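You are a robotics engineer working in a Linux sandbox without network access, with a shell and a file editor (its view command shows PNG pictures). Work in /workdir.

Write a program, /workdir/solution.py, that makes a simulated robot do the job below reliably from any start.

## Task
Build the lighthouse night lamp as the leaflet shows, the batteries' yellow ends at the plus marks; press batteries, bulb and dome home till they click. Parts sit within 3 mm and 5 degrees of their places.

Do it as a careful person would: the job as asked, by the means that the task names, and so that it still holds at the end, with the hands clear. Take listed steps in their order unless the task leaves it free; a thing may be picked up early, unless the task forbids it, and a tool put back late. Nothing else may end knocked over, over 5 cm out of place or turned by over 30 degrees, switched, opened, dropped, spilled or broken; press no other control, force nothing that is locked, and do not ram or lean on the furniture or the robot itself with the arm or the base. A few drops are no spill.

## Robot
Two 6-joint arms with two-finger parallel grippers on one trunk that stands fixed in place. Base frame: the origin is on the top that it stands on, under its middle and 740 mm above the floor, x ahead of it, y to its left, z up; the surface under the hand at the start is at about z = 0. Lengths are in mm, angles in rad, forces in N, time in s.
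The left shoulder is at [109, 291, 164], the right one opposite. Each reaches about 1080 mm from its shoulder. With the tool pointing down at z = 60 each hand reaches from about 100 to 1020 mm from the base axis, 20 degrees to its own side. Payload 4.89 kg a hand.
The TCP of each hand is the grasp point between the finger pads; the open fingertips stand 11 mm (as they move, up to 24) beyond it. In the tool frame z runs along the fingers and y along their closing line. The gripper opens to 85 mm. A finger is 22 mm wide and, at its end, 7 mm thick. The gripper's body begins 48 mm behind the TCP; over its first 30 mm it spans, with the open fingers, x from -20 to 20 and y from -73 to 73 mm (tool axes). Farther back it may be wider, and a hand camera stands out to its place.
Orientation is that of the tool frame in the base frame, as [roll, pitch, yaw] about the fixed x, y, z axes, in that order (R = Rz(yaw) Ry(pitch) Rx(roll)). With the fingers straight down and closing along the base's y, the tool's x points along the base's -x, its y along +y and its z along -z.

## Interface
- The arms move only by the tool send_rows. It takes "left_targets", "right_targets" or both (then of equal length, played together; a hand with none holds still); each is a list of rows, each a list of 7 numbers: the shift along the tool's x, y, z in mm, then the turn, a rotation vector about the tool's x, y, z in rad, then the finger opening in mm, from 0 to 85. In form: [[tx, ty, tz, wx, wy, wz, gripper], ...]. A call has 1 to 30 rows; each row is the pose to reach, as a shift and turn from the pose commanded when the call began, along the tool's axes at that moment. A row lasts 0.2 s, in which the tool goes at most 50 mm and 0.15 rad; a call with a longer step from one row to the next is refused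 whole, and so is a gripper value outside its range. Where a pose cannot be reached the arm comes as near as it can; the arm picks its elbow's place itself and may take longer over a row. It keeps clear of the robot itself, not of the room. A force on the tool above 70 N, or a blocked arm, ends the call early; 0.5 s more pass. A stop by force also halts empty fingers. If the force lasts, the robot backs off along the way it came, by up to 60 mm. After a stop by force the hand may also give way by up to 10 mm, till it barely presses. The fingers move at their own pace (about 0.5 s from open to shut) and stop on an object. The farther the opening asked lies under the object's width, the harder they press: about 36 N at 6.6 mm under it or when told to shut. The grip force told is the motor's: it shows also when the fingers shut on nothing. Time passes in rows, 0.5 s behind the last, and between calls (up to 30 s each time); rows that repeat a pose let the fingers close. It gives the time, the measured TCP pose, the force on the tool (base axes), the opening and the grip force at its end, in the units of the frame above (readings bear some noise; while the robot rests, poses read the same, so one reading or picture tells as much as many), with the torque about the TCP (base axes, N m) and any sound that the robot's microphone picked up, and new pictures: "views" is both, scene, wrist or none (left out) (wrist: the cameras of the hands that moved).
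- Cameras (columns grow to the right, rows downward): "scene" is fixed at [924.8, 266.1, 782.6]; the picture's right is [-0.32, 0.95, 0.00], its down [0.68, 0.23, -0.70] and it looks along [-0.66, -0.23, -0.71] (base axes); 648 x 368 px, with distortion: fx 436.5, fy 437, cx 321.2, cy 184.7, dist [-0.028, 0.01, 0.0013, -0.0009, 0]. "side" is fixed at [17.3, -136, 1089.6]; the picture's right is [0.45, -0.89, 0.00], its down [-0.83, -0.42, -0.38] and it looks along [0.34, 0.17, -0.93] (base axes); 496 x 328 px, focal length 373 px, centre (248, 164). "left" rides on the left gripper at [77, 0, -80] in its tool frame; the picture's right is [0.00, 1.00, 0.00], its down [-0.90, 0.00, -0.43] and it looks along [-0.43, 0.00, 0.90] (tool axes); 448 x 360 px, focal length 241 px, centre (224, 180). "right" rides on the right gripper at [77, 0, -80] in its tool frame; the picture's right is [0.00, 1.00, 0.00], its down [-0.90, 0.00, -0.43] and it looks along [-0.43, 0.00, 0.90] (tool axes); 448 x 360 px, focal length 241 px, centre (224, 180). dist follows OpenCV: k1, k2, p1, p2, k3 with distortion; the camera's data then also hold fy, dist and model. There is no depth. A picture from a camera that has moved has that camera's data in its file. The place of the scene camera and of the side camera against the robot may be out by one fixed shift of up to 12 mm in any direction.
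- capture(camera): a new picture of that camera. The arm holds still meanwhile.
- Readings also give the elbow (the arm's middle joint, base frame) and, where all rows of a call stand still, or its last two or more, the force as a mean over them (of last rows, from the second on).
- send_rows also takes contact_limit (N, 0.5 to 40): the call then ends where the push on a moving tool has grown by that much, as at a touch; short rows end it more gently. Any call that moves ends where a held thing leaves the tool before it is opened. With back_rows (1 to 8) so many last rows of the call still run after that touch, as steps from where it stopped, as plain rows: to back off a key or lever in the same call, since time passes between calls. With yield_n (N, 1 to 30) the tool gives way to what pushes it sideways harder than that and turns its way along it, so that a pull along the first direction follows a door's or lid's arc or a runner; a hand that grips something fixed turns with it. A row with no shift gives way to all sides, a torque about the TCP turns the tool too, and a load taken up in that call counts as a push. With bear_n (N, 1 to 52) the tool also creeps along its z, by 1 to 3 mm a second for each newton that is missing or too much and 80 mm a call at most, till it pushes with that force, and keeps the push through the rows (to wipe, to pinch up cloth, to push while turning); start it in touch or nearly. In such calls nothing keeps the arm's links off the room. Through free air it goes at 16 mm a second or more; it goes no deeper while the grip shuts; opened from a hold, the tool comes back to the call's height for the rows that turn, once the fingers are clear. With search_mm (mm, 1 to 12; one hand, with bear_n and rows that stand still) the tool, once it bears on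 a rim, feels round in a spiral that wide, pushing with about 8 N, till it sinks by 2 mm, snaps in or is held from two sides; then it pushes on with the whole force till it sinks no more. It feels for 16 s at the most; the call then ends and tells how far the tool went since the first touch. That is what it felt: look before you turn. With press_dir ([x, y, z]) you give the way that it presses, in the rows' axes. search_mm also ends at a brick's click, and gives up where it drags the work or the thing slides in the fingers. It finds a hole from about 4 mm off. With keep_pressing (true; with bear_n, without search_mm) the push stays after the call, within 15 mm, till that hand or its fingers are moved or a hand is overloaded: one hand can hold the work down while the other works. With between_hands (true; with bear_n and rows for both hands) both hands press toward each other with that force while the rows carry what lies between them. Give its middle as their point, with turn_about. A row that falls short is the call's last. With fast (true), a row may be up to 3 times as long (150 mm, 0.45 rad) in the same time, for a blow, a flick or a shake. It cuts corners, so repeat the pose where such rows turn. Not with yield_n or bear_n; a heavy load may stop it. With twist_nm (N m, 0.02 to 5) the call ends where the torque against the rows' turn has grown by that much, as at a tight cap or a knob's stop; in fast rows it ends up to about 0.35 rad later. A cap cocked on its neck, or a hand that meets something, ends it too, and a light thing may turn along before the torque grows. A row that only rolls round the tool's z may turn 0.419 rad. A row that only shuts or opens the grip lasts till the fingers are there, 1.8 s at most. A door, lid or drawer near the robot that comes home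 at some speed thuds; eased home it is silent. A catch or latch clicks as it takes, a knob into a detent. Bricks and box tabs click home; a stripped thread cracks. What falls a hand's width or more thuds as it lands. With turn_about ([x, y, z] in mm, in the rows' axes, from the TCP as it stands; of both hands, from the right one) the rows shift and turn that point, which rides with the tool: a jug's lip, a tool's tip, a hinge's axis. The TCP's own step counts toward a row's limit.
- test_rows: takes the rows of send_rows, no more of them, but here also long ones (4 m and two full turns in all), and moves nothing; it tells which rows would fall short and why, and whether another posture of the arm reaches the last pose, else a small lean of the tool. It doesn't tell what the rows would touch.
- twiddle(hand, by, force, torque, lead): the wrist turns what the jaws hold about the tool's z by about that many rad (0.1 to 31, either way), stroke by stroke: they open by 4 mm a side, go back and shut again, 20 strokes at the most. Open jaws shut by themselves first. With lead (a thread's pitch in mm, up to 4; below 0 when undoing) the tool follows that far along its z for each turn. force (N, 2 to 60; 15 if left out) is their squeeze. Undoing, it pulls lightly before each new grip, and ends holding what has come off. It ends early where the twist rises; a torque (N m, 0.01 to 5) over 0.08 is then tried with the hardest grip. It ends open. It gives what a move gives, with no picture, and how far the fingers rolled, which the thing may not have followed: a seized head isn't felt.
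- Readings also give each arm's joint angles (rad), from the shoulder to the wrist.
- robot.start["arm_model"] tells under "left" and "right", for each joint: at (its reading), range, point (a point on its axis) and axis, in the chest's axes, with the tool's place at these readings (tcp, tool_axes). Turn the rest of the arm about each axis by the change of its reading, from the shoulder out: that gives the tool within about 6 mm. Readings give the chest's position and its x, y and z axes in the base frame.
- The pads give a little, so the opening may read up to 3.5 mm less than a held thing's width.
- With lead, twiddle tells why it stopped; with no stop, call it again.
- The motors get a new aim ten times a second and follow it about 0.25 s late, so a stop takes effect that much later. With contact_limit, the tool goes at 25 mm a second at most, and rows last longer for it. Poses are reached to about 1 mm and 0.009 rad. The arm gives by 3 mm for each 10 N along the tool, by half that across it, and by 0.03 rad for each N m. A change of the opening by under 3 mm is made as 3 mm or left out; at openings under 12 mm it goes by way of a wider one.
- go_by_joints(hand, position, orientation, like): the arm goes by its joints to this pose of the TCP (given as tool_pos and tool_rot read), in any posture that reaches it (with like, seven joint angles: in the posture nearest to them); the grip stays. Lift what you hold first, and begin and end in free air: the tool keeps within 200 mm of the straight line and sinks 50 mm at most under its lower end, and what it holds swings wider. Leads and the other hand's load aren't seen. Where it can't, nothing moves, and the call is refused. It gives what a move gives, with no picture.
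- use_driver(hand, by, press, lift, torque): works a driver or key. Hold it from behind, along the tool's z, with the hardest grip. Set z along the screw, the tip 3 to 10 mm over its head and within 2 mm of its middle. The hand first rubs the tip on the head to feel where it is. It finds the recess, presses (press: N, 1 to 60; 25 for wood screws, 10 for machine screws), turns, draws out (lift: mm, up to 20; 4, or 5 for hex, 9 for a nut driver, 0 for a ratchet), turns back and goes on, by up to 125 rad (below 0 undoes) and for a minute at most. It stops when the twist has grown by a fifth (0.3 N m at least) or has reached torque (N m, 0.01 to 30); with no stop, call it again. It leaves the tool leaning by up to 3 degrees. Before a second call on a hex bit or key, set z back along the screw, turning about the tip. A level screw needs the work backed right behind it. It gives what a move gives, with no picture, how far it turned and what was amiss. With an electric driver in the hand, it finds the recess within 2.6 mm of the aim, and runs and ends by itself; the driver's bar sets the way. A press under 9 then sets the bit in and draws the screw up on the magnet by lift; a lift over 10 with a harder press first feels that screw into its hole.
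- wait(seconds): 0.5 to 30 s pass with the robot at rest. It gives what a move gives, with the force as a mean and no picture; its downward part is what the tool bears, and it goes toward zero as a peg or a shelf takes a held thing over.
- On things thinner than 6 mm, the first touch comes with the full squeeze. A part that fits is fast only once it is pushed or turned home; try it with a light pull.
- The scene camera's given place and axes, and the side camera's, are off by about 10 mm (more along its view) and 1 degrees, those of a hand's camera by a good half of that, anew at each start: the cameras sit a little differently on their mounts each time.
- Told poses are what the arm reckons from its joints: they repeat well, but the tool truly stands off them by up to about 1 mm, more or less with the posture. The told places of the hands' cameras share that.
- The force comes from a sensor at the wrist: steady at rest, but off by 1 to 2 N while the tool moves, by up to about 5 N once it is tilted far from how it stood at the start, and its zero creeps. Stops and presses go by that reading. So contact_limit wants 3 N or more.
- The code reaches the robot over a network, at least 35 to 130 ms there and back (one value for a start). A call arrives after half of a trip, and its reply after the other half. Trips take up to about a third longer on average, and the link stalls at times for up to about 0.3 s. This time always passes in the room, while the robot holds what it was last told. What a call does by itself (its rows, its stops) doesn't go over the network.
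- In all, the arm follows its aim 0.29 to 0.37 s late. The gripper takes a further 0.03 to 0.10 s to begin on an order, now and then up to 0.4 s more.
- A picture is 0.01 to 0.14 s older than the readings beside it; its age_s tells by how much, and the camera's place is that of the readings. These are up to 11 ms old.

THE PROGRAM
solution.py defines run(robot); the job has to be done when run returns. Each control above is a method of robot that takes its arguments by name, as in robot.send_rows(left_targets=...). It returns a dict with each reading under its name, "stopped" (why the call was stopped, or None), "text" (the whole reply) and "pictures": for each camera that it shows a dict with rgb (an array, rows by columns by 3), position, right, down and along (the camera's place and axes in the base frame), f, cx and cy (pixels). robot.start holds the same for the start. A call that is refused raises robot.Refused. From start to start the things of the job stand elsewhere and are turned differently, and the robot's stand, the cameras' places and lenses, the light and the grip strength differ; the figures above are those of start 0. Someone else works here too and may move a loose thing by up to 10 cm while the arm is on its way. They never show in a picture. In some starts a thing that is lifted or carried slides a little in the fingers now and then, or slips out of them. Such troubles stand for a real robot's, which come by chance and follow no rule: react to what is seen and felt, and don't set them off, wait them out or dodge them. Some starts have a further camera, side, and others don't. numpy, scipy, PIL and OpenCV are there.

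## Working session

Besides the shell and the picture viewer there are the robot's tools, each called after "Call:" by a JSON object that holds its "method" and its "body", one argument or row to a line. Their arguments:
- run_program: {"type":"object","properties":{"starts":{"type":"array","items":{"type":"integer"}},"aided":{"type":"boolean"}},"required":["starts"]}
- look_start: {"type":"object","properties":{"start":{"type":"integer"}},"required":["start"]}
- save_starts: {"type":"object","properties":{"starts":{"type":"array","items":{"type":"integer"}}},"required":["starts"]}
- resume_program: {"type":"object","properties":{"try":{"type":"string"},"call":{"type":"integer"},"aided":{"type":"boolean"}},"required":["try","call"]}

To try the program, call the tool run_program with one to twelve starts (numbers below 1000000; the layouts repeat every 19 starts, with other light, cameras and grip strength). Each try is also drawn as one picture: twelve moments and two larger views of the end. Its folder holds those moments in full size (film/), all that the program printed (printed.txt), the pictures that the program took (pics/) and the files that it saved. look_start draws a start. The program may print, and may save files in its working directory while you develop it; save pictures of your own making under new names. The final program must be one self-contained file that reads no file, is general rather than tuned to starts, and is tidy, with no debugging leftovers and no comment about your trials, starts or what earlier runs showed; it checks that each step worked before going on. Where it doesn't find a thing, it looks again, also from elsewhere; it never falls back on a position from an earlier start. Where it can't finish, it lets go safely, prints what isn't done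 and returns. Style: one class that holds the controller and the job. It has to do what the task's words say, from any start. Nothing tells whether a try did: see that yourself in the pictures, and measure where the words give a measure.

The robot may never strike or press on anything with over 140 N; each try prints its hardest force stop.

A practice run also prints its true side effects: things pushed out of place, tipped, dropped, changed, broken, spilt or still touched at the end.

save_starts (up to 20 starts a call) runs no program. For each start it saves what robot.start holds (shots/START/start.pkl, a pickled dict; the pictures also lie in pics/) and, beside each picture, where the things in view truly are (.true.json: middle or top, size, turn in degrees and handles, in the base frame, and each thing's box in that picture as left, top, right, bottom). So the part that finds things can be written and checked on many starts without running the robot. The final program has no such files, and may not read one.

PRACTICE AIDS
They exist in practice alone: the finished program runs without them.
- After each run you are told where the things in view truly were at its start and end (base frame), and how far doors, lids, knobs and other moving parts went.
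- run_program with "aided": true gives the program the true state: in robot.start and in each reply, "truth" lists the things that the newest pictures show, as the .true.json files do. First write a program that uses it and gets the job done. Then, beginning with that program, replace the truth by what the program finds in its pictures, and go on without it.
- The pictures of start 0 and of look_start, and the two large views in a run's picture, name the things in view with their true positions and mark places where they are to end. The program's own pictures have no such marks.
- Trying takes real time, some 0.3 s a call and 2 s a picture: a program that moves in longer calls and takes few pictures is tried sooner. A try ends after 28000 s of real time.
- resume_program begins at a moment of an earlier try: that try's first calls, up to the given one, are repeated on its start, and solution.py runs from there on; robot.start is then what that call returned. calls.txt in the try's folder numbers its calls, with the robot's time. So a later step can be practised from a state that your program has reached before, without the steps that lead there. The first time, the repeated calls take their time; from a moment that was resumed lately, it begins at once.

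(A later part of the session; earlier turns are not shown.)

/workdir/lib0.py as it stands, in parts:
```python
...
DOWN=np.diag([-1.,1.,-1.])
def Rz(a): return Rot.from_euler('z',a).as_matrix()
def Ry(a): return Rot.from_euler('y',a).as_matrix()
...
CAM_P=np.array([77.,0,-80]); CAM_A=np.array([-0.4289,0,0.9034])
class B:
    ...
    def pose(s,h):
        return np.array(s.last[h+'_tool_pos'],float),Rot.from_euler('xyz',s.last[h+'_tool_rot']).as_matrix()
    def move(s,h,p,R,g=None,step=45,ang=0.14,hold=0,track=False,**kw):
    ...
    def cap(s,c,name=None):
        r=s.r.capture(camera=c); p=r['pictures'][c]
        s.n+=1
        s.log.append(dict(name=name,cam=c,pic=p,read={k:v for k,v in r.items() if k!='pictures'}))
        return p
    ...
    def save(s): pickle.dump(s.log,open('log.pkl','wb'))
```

```bash
cd /workdir; ls runs/003_start0 runs/003_start0/pics; head -20 runs/003_start0/printed.txt; cat runs/003_start0/calls.txt | head; python3 -c "
import cv2,numpy as np,glob
fs=sorted(glob.glob('runs/003_start0/pics/*right.png'))
print(fs)
"
```

```text
runs/003_start0:
calls.txt
film
film.png
log.pkl
pics
printed.txt
solution.py

runs/003_start0/pics:
000_left.json
000_left.png
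000_right.json
000_right.png
000_scene.json
000_scene.png
000_side.json
000_side.png
006_right.json
006_right.png
008_right.json
008_right.png
010_right.json
010_right.png
012_right.json
012_right.png
015_right.json
015_right.png
017_right.json
017_right.png
019_right.json
019_right.png
022_right.json
022_right.png
024_right.json
024_right.png
026_right.json
026_right.png
029_right.json
029_right.png
031_right.json
031_right.png
033_right.json
033_right.png
037_right.json
037_right.png
039_right.json
039_right.png
041_right.json
041_right.png
['Refused', 'start']
move left [534. 456. 380.] err [-0.6 -0.1  0. ] [-0.0006 -0.      0.0004] t 1.3 F [-0.4, -0.1, -0.2] None
move left [350. 456. 380.] err [ 1.  -0.6 -0.4] [ 0.0004 -0.003  -0.0006] t 3.0 F [0.2, 0.7, 0.0] None
move right [ 350. -140.  380.] err [-0.6 -0.4 -0.6] [0.0004 0.     0.0036] t 4.7 F [-0.1, 0.6, -0.1] None
clock: 4.7
left_tool_pos: [351.5, 455.5, 379.8]
left_tool_rot: [3.141, 0.0, -3.142]
left_ft_force: [0.4, 0.9, -0.1]
left_moment: [-0.12, 0.05, 0.01]
left_gripper_width: 85.2
left_grasp_force: 0.0
left_joint angles: [-0.595, -0.543, 0.0, 1.871, 1.328, 1.571, -0.595]
left_elbow: [-117.8, 291.1, 528.1]
right_tool_pos: [349.4, -140.4, 379.4]
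right_tool_rot: [-3.142, 0.0, -3.138]
right_ft_force: [-0.1, 0.6, -0.1]
right_moment: [-0.09, 0.0, -0.01]
right_gripper_width: 85.2
right_grasp_force: 0.0
right_joint angles: [0.429, -0.262, 0.0, 1.712, 1.45, 1.571, 0.426]
1 1.3 s send_rows
2 3.0 s send_rows
3 4.7 s send_rows
4 6.3 s send_rows
5 6.4 s capture
6 8.1 s send_rows
7 8.1 s capture
8 9.4 s send_rows
9 9.5 s capture
10 10.8 s send_rows
['runs/003_start0/pics/000_right.png', 'runs/003_start0/pics/006_right.png', 'runs/003_start0/pics/008_right.png', 'runs/003_start0/pics/010_right.png', 'runs/003_start0/pics/012_right.png', 'runs/003_start0/pics/015_right.png', 'runs/003_start0/pics/017_right.png', 'runs/003_start0/pics/019_right.png', 'runs/003_start0/pics/022_right.png', 'runs/003_start0/pics/024_right.png', 'runs/003_start0/pics/026_right.png', 'runs/003_start0/pics/029_right.png', 'runs/003_start0/pics/031_right.png', 'runs/003_start0/pics/033_right.png', 'runs/003_start0/pics/037_right.png', 'runs/003_start0/pics/039_right.png', 'runs/003_start0/pics/041_right.png']
```

```bash
cd /workdir; python3 -c "
import cv2,numpy as np,glob
fs=sorted(glob.glob('runs/003_start0/pics/*right.png'))[1:]
ims=[cv2.imread(f) for f in fs]
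up=lambda im,k=2:cv2.resize(im,None,fx=k,fy=k,interpolation=cv2.INTER_CUBIC)
for r in range(3):
    a=[up(cv2.rotate(ims[1+4*r+i],cv2.ROTATE_180)) for i in (3,2,1,0)]
    cv2.imwrite(f'v/leaf{r}.png',np.vstack([np.hstack(a[:2]),np.hstack(a[2:])]))
a=[up(cv2.rotate(ims[i],cv2.ROTATE_180)) for i in (0,13,14,15)]
cv2.imwrite(f'v/leaf3.png',np.vstack([np.hstack(a[:2]),np.hstack(a[2:])]))
"
```

```text
(no output)
```

View /workdir/v/leaf3.png

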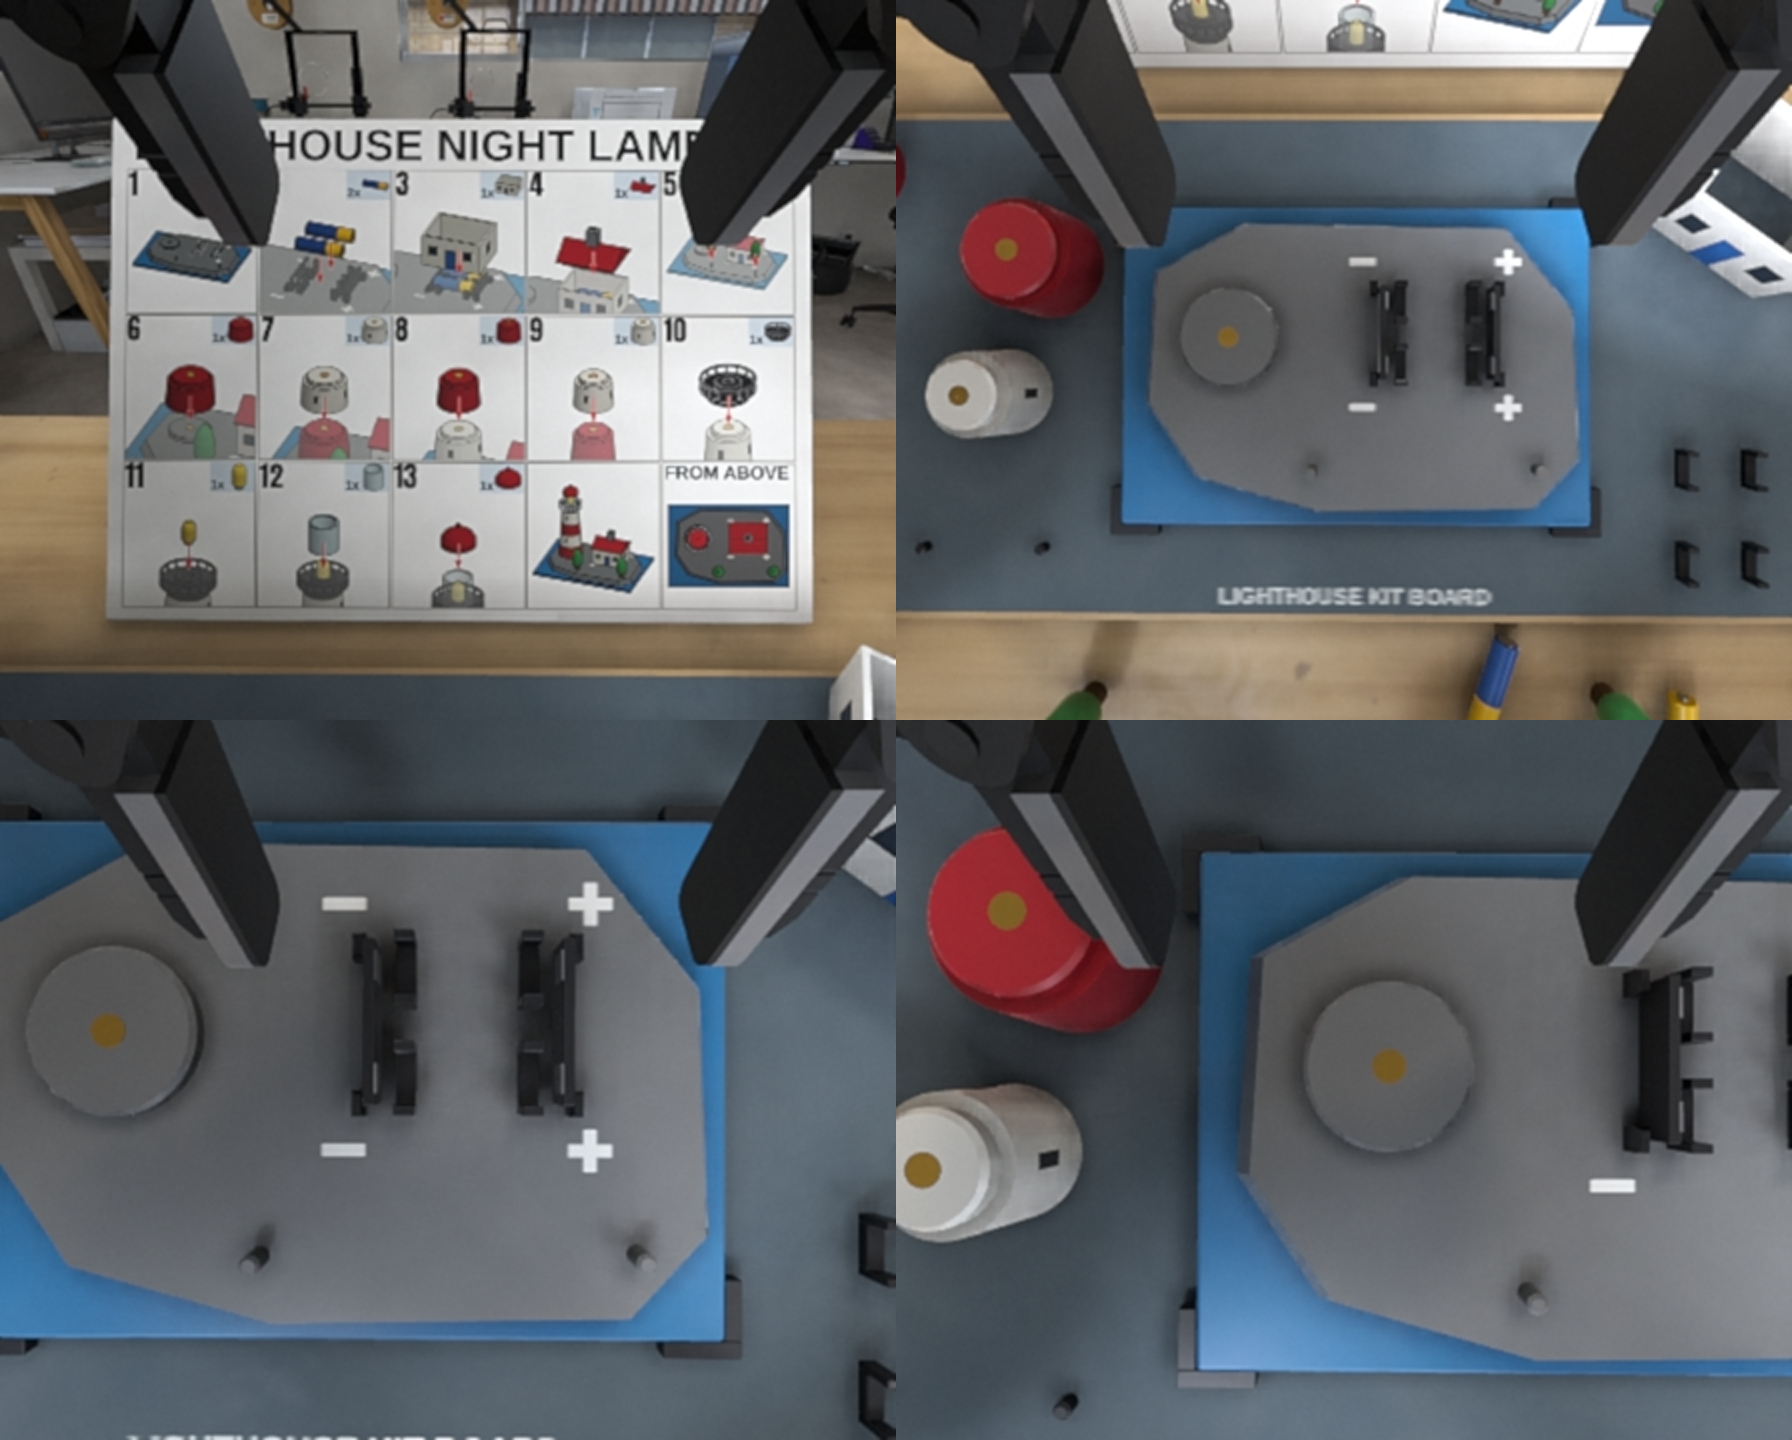

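View /workdir/v/leaf0.png

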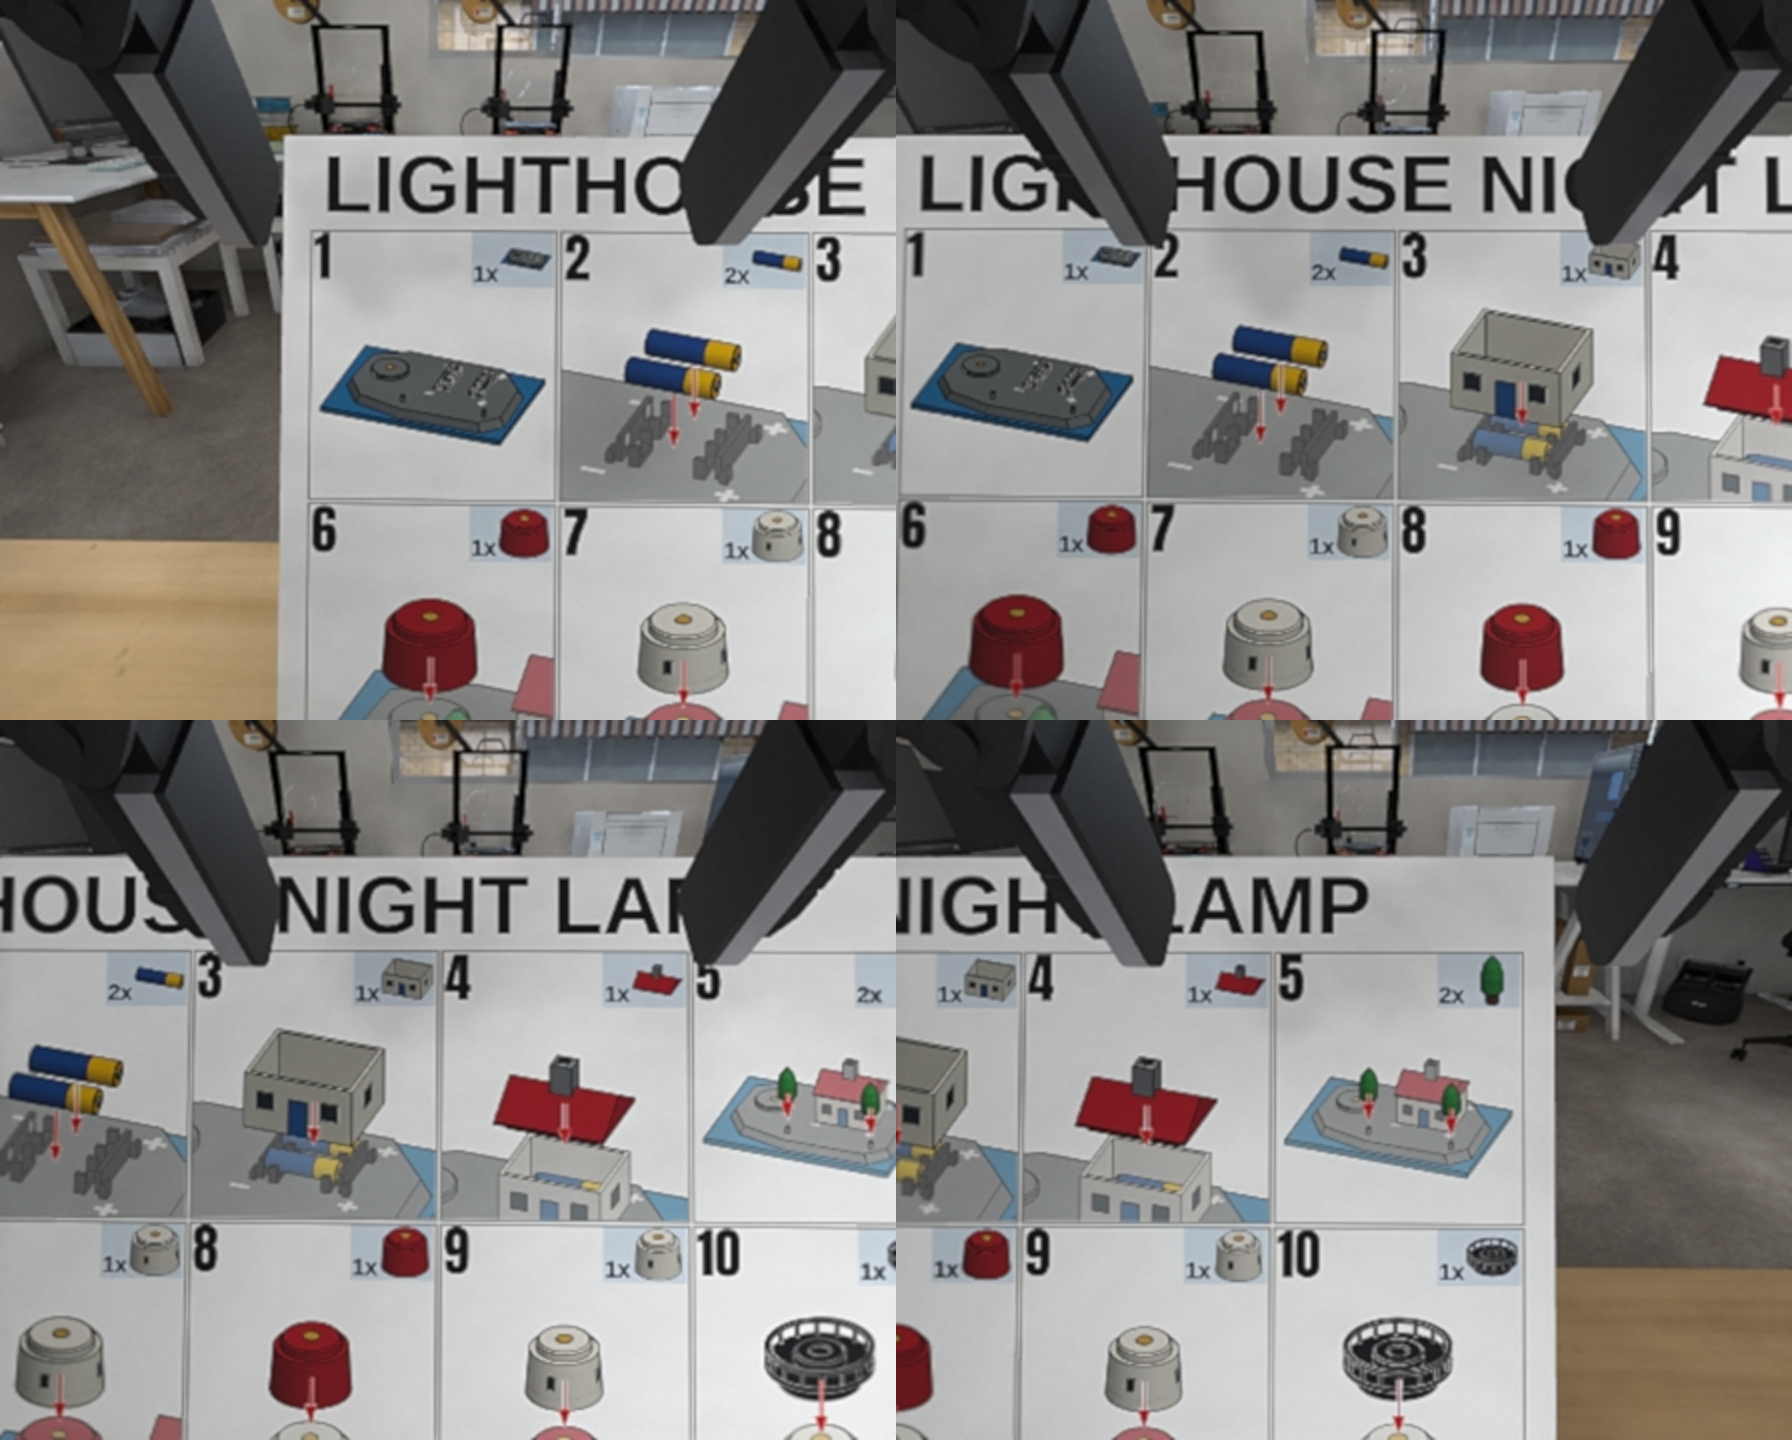

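```bash
cd /workdir; python3 -c "
import cv2,numpy as np,glob
fs=sorted(glob.glob('runs/003_start0/pics/*right.png'))[1:]
ims=[cv2.rotate(cv2.imread(f),cv2.ROTATE_180) for f in fs]
up=lambda im,k=2:cv2.resize(im,None,fx=k,fy=k,interpolation=cv2.INTER_CUBIC)
a=[up(ims[i][100:300],4) for i in (11,9)]
cv2.imwrite(f'v/leaf4.png',np.vstack(a))
"
```

```text
(no output)
```

View /workdir/v/leaf4.png

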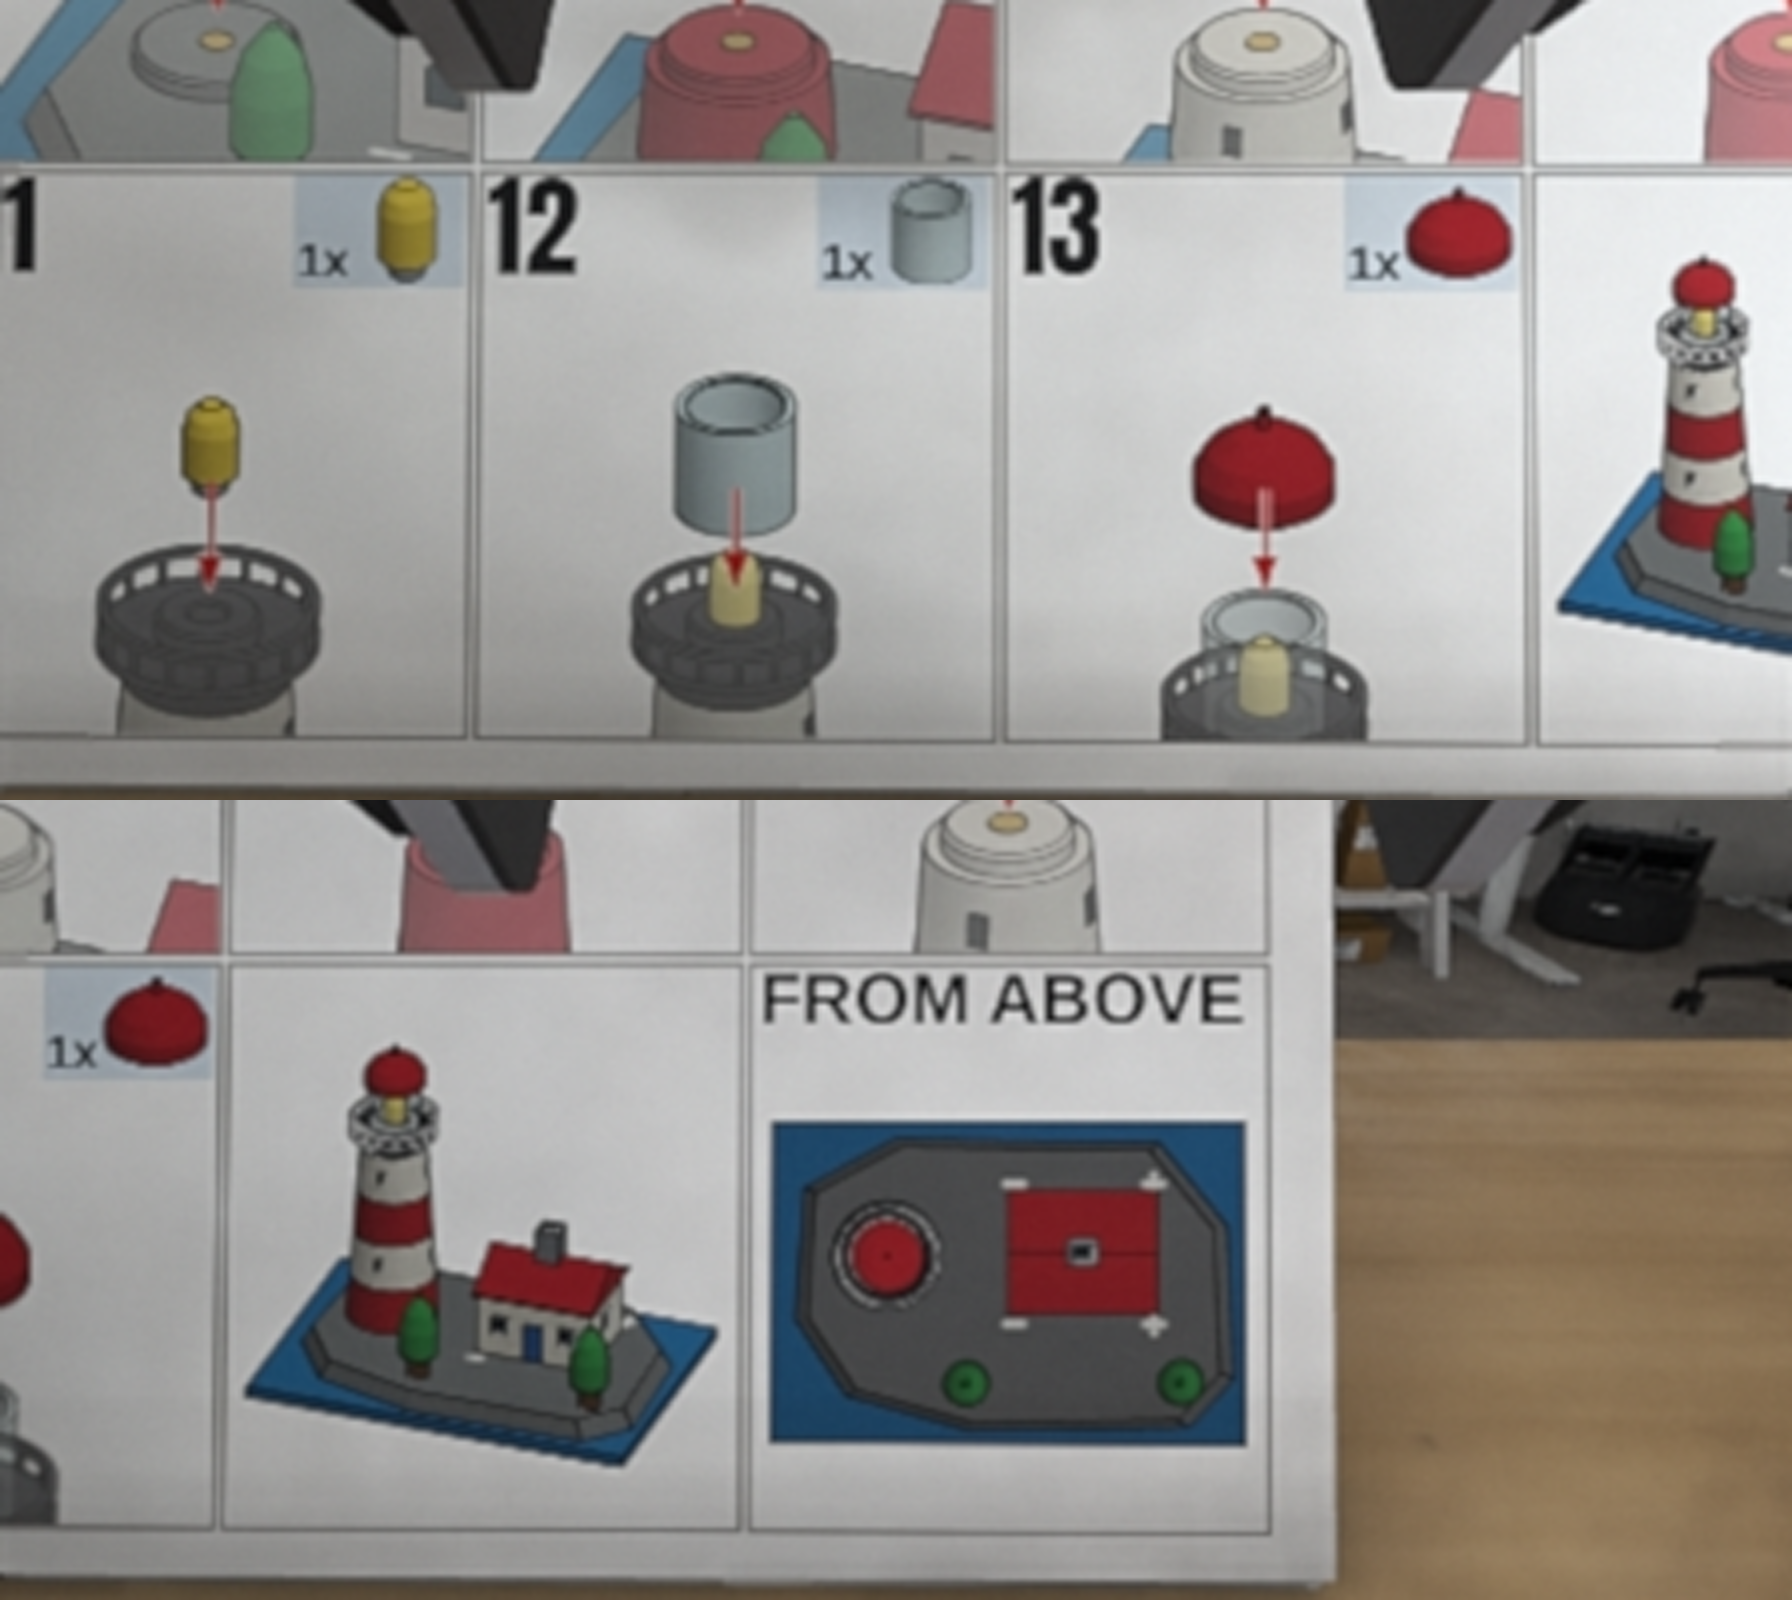

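```bash
cd /workdir; cat >> lib0.py <<'E'
def ori(az,el):
    """camera at azimuth az (deg, 180 = robot side) from the target, elevation el"""
    return Rz(np.radians(az-180))@Ry(-np.radians(90-el-25.4))@DOWN
def view(b,h,name,t,d,az,el):
    R=ori(az,el); c=np.array(t,float)-d*(R@CAM_A)
    b.move(h,c-R@CAM_P,R); b.cap(h,name); b.log[-1]['read']={k:v for k,v in b.last.items() if k!='pictures'}
def up(b,h,z=220):
    p,R=b.pose(h); b.move(h,[p[0],p[1],max(z,p[2])],R)
E
cat lib0.py > solution.py; cat >> solution.py <<'E'
def run(robot):
    b=B(robot)
    b.move('left',[534,456,380],DOWN)
    b.move('left',[350,520,380],DOWN)
    b.move('right',[350,-140,380],DOWN)
    h='right'
    for az,el,d in ((180,65,200),(225,65,200),(270,65,200),(270,40,200),(225,40,200),(180,35,200),(135,40,200),(135,65,200),(90,65,200),(90,85,200),(180,85,260),(270,85,200)):
        view(b,h,'cal',[345,15,30],d,az,el)
    for az,el,d in ((270,65,125),(270,35,130),(225,45,130),(180,20,130),(180,45,125),(180,70,125),(180,90,140)):
        view(b,h,'clips',[350,-30,35],d,az,el)
    up(b,h)
    for t in ([270,-80,35],[270,40,35],[350,88,35]):
        view(b,h,'peg',t,130,180,25)
    up(b,h)
    for az,el,d in ((180,85,170),(180,50,150),(150,25,160),(230,30,160)):
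        view(b,h,'house',[419,-185,29],d,az,el)
    up(b,h)
    for az,el,d in ((180,85,170),(180,20,160),(225,40,160),(270,20,160)):
        view(b,h,'roof',[395,-300,32],d,az,el)
    up(b,h)
    for az,el,d in ((180,90,140),(200,60,130),(230,35,130),(270,20,130)):
        view(b,h,'gallery',[485,-305,17],d,az,el)
    up(b,h)
    b.move(h,[350,-450,300],DOWN)
    h='left'
    b.move(h,[350,15,300],DOWN)
    for az,el,d in ((180,65,200),(225,65,200),(270,65,200),(225,40,200),(180,35,200),(135,40,200),(135,65,200),(90,65,200),(90,40,200),(90,85,200),(180,85,260),(270,85,200)):
        view(b,h,'cal',[345,15,30],d,az,el)
    up(b,h)
    for az,el,d in ((180,85,150),(180,20,140),(135,20,140),(90,20,140)):
        view(b,h,'ring4',[320,210,27],d,az,el)
    up(b,h)
    for az,el,d in ((90,25,140),(135,60,140)):
        view(b,h,'ring1',[390,188,27],d,az,el)
    up(b,h)
    view(b,h,'ring3',[442,295,27],140,160,20)
    up(b,h)
    for az,el,d in ((180,85,150),(180,20,140),(135,20,140),(90,20,140)):
        view(b,h,'ring2',[483,390,24],d,az,el)
    up(b,h)
    b.save()
E
```

```text
(no output)
```

Call:
{"method": "run_program", "body": {
  "starts": [0]
}}

```text
start 0: the program ran to its end; ended at 135 s after 129 calls; force stops 0; side effects: none; picture: runs/004_start0/film.png
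truly, at the start (base frame, mm): keeper house middle [419.0, -185.0, 29.0], turned 54.0 degrees; house roof middle [395.0, -300.0, 32.0], turned -90.0 degrees; widest tower ring middle [390.0, 188.0, 27.0], turned 89.0 degrees; second widest tower ring middle [483.0, 390.0, 24.0], turned 159.0 degrees; second narrowest tower ring middle [442.0, 295.0, 27.0], turned 36.0 degrees; narrowest tower ring middle [320.0, 210.0, 27.0], turned -90.0 degrees; lantern gallery middle [485.0, -305.0, 17.0], turned 107.0 degrees; lantern tube middle [87.0, 281.0, 16.0], turned -94.0 degrees; poplar tree middle [151.0, -119.0, 28.0], turned 50.0 degrees; poplar tree middle [149.0, 166.0, 28.0], turned -81.0 degrees; lamp battery middle [160.0, -56.0, 7.0], turned 162.0 degrees; lamp battery middle [130.0, -160.0, 7.0], turned 2.0 degrees; lantern bulb middle [183.0, 390.0, 7.0], turned -90.0 degrees; lantern dome middle [125.0, -302.0, 16.0], turned 68.0 degrees; lighthouse leaflet middle [600.0, 20.0, 133.0], turned -90.0 degrees; lighthouse island base middle [335.0, 20.0, 26.0], turned -90.0 degrees
truly, at the end (base frame, mm): keeper house middle [419.0, -185.0, 29.0], turned 54.0 degrees; house roof middle [395.0, -300.0, 32.0], turned -90.0 degrees; widest tower ring middle [390.0, 188.0, 27.0], turned 89.0 degrees; second widest tower ring middle [483.0, 390.0, 24.0], turned 159.0 degrees; second narrowest tower ring middle [396.0, 329.0, 27.0], turned 50.0 degrees; narrowest tower ring middle [320.0, 210.0, 27.0], turned -90.0 degrees; lantern gallery middle [485.0, -305.0, 17.0], turned 107.0 degrees; lantern tube middle [87.0, 281.0, 16.0], turned -94.0 degrees; poplar tree middle [151.0, -119.0, 28.0], turned 50.0 degrees; poplar tree middle [149.0, 166.0, 28.0],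 turned -81.0 degrees; lamp battery middle [160.0, -56.0, 7.0], turned 162.0 degrees; lamp battery middle [130.0, -160.0, 7.0], turned 2.0 degrees; lantern bulb middle [183.0, 390.0, 7.0], turned -90.0 degrees; lantern dome middle [125.0, -302.0, 16.0], turned 68.0 degrees; lighthouse leaflet middle [600.0, 20.0, 133.0], turned -90.0 degrees; lighthouse island base middle [335.0, 20.0, 26.0], turned -90.0 degrees
.21] [-0.0009 -0.0014  0.005 ] t 93.6 F [-0.3, 0.6, -0.5] None
move left [339.3  20.7 130.7] err [-0.49  0.49 -0.44] [0.0052 0.0075 0.0018] t 95.2 F [-0.1, 0.5, 0.4] None
move left [345.   23.1 130.7] err [ 0.7  -0.08 -0.74] [-0.002   0.0004  0.0002] t 97.1 F [-0.6, 0.4, 0.7] None
move left [345.   64.9 117.9] err [ 0.2  -0.39  0.81] [-0.0057 -0.006  -0.006 ] t 98.6 F [-0.8, 1.3, -0.6] None
move left [345.  -11.9 127.4] err [ 0.2   0.56 -0.83] [ 0.007  -0.0024  0.0023] t 100.6 F [0.5, 0.4, 1.1] None
move left [366.6  15.  187.2] err [ 0.56 -0.2  -0.  ] [-0.0015  0.005   0.0002] t 103.7 F [-0.9, 0.4, -0.5] None
move left [345.   41.9 127.4] err [ 0.3   0.14 -0.43] [ 0.      0.0006 -0.0004] t 106.9 F [-0.4, 1.2, 0.1] None
move left [345.3  42.  220. ] err [-0.5  0.2  0.6] [-0.    -0.    -0.002] t 108.2 F [-0.3, 0.2, -0.6] None
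move left [351.2 210.   74.6] err [-0.72 -0.6  -0.71] [-0.0015 -0.      0.0041] t 111.3 F [-0.9, -0.3, 0.5] None
move left [299.4 210.   72. ] err [13.96 -0.1   0.8 ] [-0.0018  0.3074  0.0026] t 113.4 F [1.0, 1.2, 0.6] None
move left [305.5 224.5  72. ] err [  8.04 -14.64   0.7 ] [0.12   0.2939 0.7796] t 114.4 F [1.2, 1.1, 0.6] None
move left [320.  230.6  72. ] err [ -6.5  -20.56   0.6 ] [0.2429 0.2408 1.5509] t 115.3 F [1.4, 1.0, 0.4] None
move left [313.5 210.  220. ] err [-1.1  0.7  0.8] [-0.0036 -0.003  -0.0018] t 116.8 F [0.4, 1.0, 0.3] None
move left [390.  204.6  73.6] err [ 0.8   0.04 -1.22] [-0.0038  0.0028 -0.0021] t 119.9 F [-1.4, 1.4, -1.3] None
move left [399.3 178.7  74.7] err [ 0.49 -0.19  1.21] [ 0.0034 -0.0059  0.0003] t 122.3 F [-0.7, 2.0, -0.1] None
move left [399.8 178.5 220. ] err [-0.5  0.2  0.2] [0.0014 0.0014 0.    ] t 123.8 F [-0.4, 0.6, 0.3] None
move left [422.7 302.   72. ] err [ -5.58 -29.53  34.  ] [ 0.0918  0.1471 -0.0968] t 125.5 F [0.8, 0.8, -0.3] None
move left [417.1 272.5 220. ] err [-1.   0.2  0.7] [-0.0011 -0.0039 -0.0014] t 127.0 F [1.0, 0.8, -0.8] None
move left [514.2 390.   71.6] err [ 0.38  0.1  -0.81] [-0.0004 -0.     -0.0015] t 129.2 F [-0.6, 1.0, 0.9] None
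move left [462.4 390.   69. ] err [ 6.66 -0.3   0.9 ] [-0.0014  0.1304  0.0025] t 131.8 F [2.0, 1.1, -0.1] None
move left [468.5 404.5  69. ] err [  0.74 -14.84   0.8 ] [0.0506 0.1261 0.7868] t 132.8 F [1.7, 1.0, -0.1] None
move left [483.  410.6  69. ] err [-13.8  -20.76   0.8 ] [0.1032 0.1046 1.5617] t 133.7 F [1.2, 1.7, 0.1] None
move left [469.2 389.8 220. ] err [-0.9 -0.1  0.3] [-0.    -0.     0.002] t 135.4 F [1.2, 1.2, -0.9] None
```

```bash
cd /workdir; awk '{print}' runs/004_start0/printed.txt | cut -c1-120 | head -48; cat > sheet.py <<'E'
import pickle,cv2,numpy as np,sys
def sheet(ims,out,cols=4,k=1.0):
    ims=[cv2.resize(i,None,fx=k,fy=k,interpolation=cv2.INTER_CUBIC) if k!=1 else i for i in ims]
    while len(ims)%cols: ims.append(np.zeros_like(ims[0]))
    cv2.imwrite(out,np.vstack([np.hstack(ims[i:i+cols]) for i in range(0,len(ims),cols)]))
def bgr(e,rot=True,gamma=1):
    im=cv2.cvtColor(np.ascontiguousarray(e['pic']['rgb']),cv2.COLOR_RGB2BGR)
    if gamma!=1: im=(255*(im/255.)**gamma).astype(np.uint8)
    return cv2.rotate(im,cv2.ROTATE_180) if rot else im
E
python3 -c "
from sheet import *
L=pickle.load(open('runs/004_start0/log.pkl','rb'))
print([(i,e['name']) for i,e in enumerate(L)])
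sheet([bgr(e,gamma=.6)[90:290,104:344] for e in L if e['name']=='clips'][:6],'v/a.png',3,2.7)
"
```

```text
move left [534. 456. 380.] err [-0.8 -0.2 -0.2] [-0.0006 -0.      0.0004] t 1.3 F [-0.5, -0.3, -0.2] None
move left [350. 520. 380.] err [ 1.4 -0.1  0. ] [-0.0016 -0.003  -0.0006] t 3.0 F [0.1, 0.7, -0.2] None
move right [ 350. -140.  380.] err [-0.4 -0.4  0.2] [0.0004 0.     0.0036] t 4.7 F [-0.2, 0.7, 0.0] None
move right [336.9  15.  130.7] err [ 0.28 -0.3  -0.44] [-0.0056  0.005  -0.0055] t 6.8 F [0.5, 0.8, -0.1] None
move right [339.3   9.3 130.7] err [0.51 0.21 0.56] [ 0.0032 -0.001   0.0002] t 8.7 F [-0.5, 0.2, 0.4] None
move right [345.    6.9 130.7] err [-0.1   0.08 -0.44] [-0.002  -0.0016  0.0038] t 10.6 F [-0.2, 0.1, 0.2] None
move right [345.  -34.9 117.9] err [0.4  0.19 0.11] [ 0.0067 -0.0033  0.0003] t 12.2 F [-0.1, 1.5, -0.3] None
move right [309.7 -20.3 117.9] err [ 0.18 -0.42 -0.39] [-0.0048  0.0028 -0.0005] t 14.1 F [0.3, 1.3, 0.7] None
move right [287.6  15.  113.2] err [-0.14  0.9   0.2 ] [-0.0049 -0.0014 -0.0012] t 16.1 F [0.9, 1.4, 1.9] None
move right [309.7  50.3 117.9] err [-0.12 -0.48  0.11] [ 0.0038 -0.0033  0.0021] t 18.0 F [-0.1, -0.4, 2.4] None
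move right [339.3  20.7 130.7] err [-0.09 -0.11  0.66] [ 0.0047 -0.0004 -0.0002] t 19.5 F [-0.5, 1.5, 0.5] None
move right [345.   23.1 130.7] err [ 0.   -0.28 -0.54] [ 0.002   0.0016 -0.0048] t 21.5 F [-0.4, 0.0, 0.6] None
move right [345.  -11.9 127.4] err [0.   0.06 0.17] [-0.002  -0.0034  0.004 ] t 22.9 F [0.1, 1.7, 0.8] None
move right [366.6  15.  187.2] err [ 0.26  0.1  -0.6 ] [-0.0015  0.007  -0.001 ] t 26.0 F [-1.0, -1.4, -0.2] None
move right [345.   41.9 127.4] err [0.9  0.24 0.27] [-0.002  -0.0015  0.0024] t 29.2 F [0.0, -1.2, 0.8] None
move right [350.   -6.4  67.8] err [-0.5   0.58  0.14] [-0.002  -0.0016  0.0018] t 30.5 F [0.8, 0.6, -0.1] None
move right [350. -30.  78.] err [ 0.   -0.78 -0.25] [ 0.0074 -0.0014 -0.002 ] t 32.0 F [-0.4, 1.3, -0.6] None
move right [355.3 -24.7  77.4] err [-0.37 -0.17 -0.3 ] [-0.0032  0.0011 -0.0023] t 34.0 F [0.6, 1.6, 0.4] None
move right [338.8 -30.   76.6] err [0.16 0.8  0.52] [-0.0011 -0.0016  0.0005] t 36.1 F [1.3, 1.4, 1.9] None
move right [361.  -30.   73.9] err [-0.39 -0.6  -0.56] [-0.0006  0.0031 -0.0008] t 37.7 F [0.5, 1.0, 1.0] None
move right [376.4 -30.   65.6] err [ 0.52 -0.1   0.82] [-0.0016 -0.0012  0.0017] t 39.2 F [-0.5, 0.3, -0.5] None
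move right [385.3 -30.   69.7] err [ 0.05  0.   -0.61] [ 0.0078 -0.0003  0.0019] t 40.5 F [-1.1, -1.0, -1.7] None
move right [385.3 -30.  220. ] err [-0.5  0.7 -0.2] [ 0.    -0.002  0.   ] t 42.1 F [-0.9, -1.3, -0.7] None
move right [262.5 -80.   77.4] err [-0.3  -0.7   0.41] [-0.0051  0.0071 -0.0006] t 44.6 F [1.5, 1.3, 1.8] None
move right [262.5  40.   77.4] err [0.3  0.8  0.21] [-0.0051 -0.0018 -0.0046] t 45.9 F [1.4, 1.1, 1.5] None
move right [342.5  88.   77.4] err [ 0.6  -0.3   0.11] [ 0.0028 -0.0018  0.0039] t 47.2 F [0.6, 0.9, 2.0] None
move right [343.1  87.7 220. ] err [-0.3 -0.1  0.5] [ 0.0023 -0.002   0.0019] t 48.8 F [1.1, 1.3, 1.9] None
move right [ 448.5 -185.    96.5] err [-1.48 -0.7  -0.54] [ 0.0043  0.0049 -0.0032] t 51.1 F [-0.6, -0.5, -0.4] None
move right [ 417.3 -185.    85.9] err [0.54 0.5  0.69] [-0.0025 -0.0002 -0.0042] t 52.8 F [0.1, 0.9, 1.0] None
move right [ 389.  -167.7   84.1] err [-0.36  0.06 -0.07] [-0.0014 -0.0048  0.005 ] t 54.6 F [0.8, -0.1, 1.8] None
move right [ 399.9 -207.8   86.9] err [-0.27 -0.01 -0.98] [-0.0024  0.0016  0.0017] t 57.3 F [0.2, 1.9, 1.1] None
move right [ 399.6 -207.8  220. ] err [ 0.  -0.6  0.8] [-0.0016  0.0012 -0.0021] t 58.8 F [0.8, 2.6, 0.5] None
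move right [ 424.5 -300.    99.5] err [ 0.32  0.5  -0.64] [ 0.0034 -0.      0.0023] t 61.5 F [-1.0, -0.7, -0.1] None
move right [ 355.6 -300.    83.8] err [20.06  0.6   4.56] [-0.0012  0.3364 -0.0015] t 63.6 F [0.5, 1.7, 1.2] None
move right [ 381.4 -313.6   94.2] err [-5.29 13.11 -5.77] [ 0.0039 -0.0124 -0.7405] t 64.5 F [0.7, 1.3, 2.0] None
move right [ 395.  -339.4   83.8] err [-18.8   38.86   4.66] [-0.2692  0.2557 -1.5125] t 65.5 F [0.5, 1.3, 1.9] None
move right [ 376.2 -300.5  220. ] err [-0.7 -0.4  0.5] [0. 0. 0.] t 66.8 F [0.5, 0.7, 1.5] None
move right [ 520.3 -305.    51.7] err [ 0.75  1.7  -0.81] [-0.0032  0.0037  0.0031] t 68.9 F [-0.8, -0.8, -0.3] None
move right [ 502.1 -298.8   56. ] err [-0.08 -0.42  0.47] [ 0.0072 -0.0035  0.002 ] t 70.6 F [0.4, -0.1, 0.2] None
move right [ 485. -305.   60.] err [ 0.22 -0.38  0.75] [ 0.0006  0.0001 -0.0018] t 72.4 F [0.8, 2.6, -0.2] None
move right [ 485.  -316.2   58.6] err [-0.2  -0.34  0.02] [ 0.0016 -0.0011  0.0007] t 74.3 F [0.0, 2.0, -0.3] None
move right [ 484.8 -316.5  220. ] err [-0.1  0.6 -0.4] [-0.003  -0.0014 -0.0034] t 75.8 F [-0.1, 1.0, -1.8] None
move right [ 350. -450.  300.] err [1.  0.1 0.5] [-0.0016  0.005   0.0016] t 79.1 F [0.1, -0.2, 1.2] None
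move left [350.  15. 300.] err [-0.7  0.1  0. ] [0.0056 0.     0.0004] t 82.2 F [-0.6, -0.5, -0.1] None
move left [336.9  15.  130.7] err [ 0.58 -0.3   0.16] [-0.0036 -0.005  -0.0006] t 83.7 F [-0.4, 0.5, 0.3] None
move left [339.3   9.3 130.7] err [ 0.31 -0.39 -0.34] [-0.0024  0.0047  0.0002] t 85.6 F [-0.8, 0.9, 0.8] None
move left [345.    6.9 130.7] err [-0.7   0.08 -0.34] [ 0.002  -0.0016 -0.0022] t 87.6 F [0.1, 0.6, 0.7] None
move left [309.7 -20.3 117.9] err [0.68 0.18 0.21] [0.0008 0.0013 0.0019] t 89.7 F [0.7, -0.2, 0.6] None
[(0, 'cal'), (1, 'cal'), (2, 'cal'), (3, 'cal'), (4, 'cal'), (5, 'cal'), (6, 'cal'), (7, 'cal'), (8, 'cal'), (9, 'cal'), (10, 'cal'), (11, 'cal'), (12, 'clips'), (13, 'clips'), (14, 'clips'), (15, 'clips'), (16, 'clips'), (17, 'clips'), (18, 'clips'), (19, 'peg'), (20, 'peg'), (21, 'peg'), (22, 'house'), (23, 'house'), (24, 'house'), (25, 'house'), (26, 'roof'), (27, 'roof'), (28, 'roof'), (29, 'roof'), (30, 'gallery'), (31, 'gallery'), (32, 'gallery'), (33, 'gallery'), (34, 'cal'), (35, 'cal'), (36, 'cal'), (37, 'cal'), (38, 'cal'), (39, 'cal'), (40, 'cal'), (41, 'cal'), (42, 'cal'), (43, 'cal'), (44, 'cal'), (45, 'cal'), (46, 'ring4'), (47, 'ring4'), (48, 'ring4'), (49, 'ring4'), (50, 'ring1'), (51, 'ring1'), (52, 'ring3'), (53, 'ring2'), (54, 'ring2'), (55, 'ring2'), (56, 'ring2')]
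```

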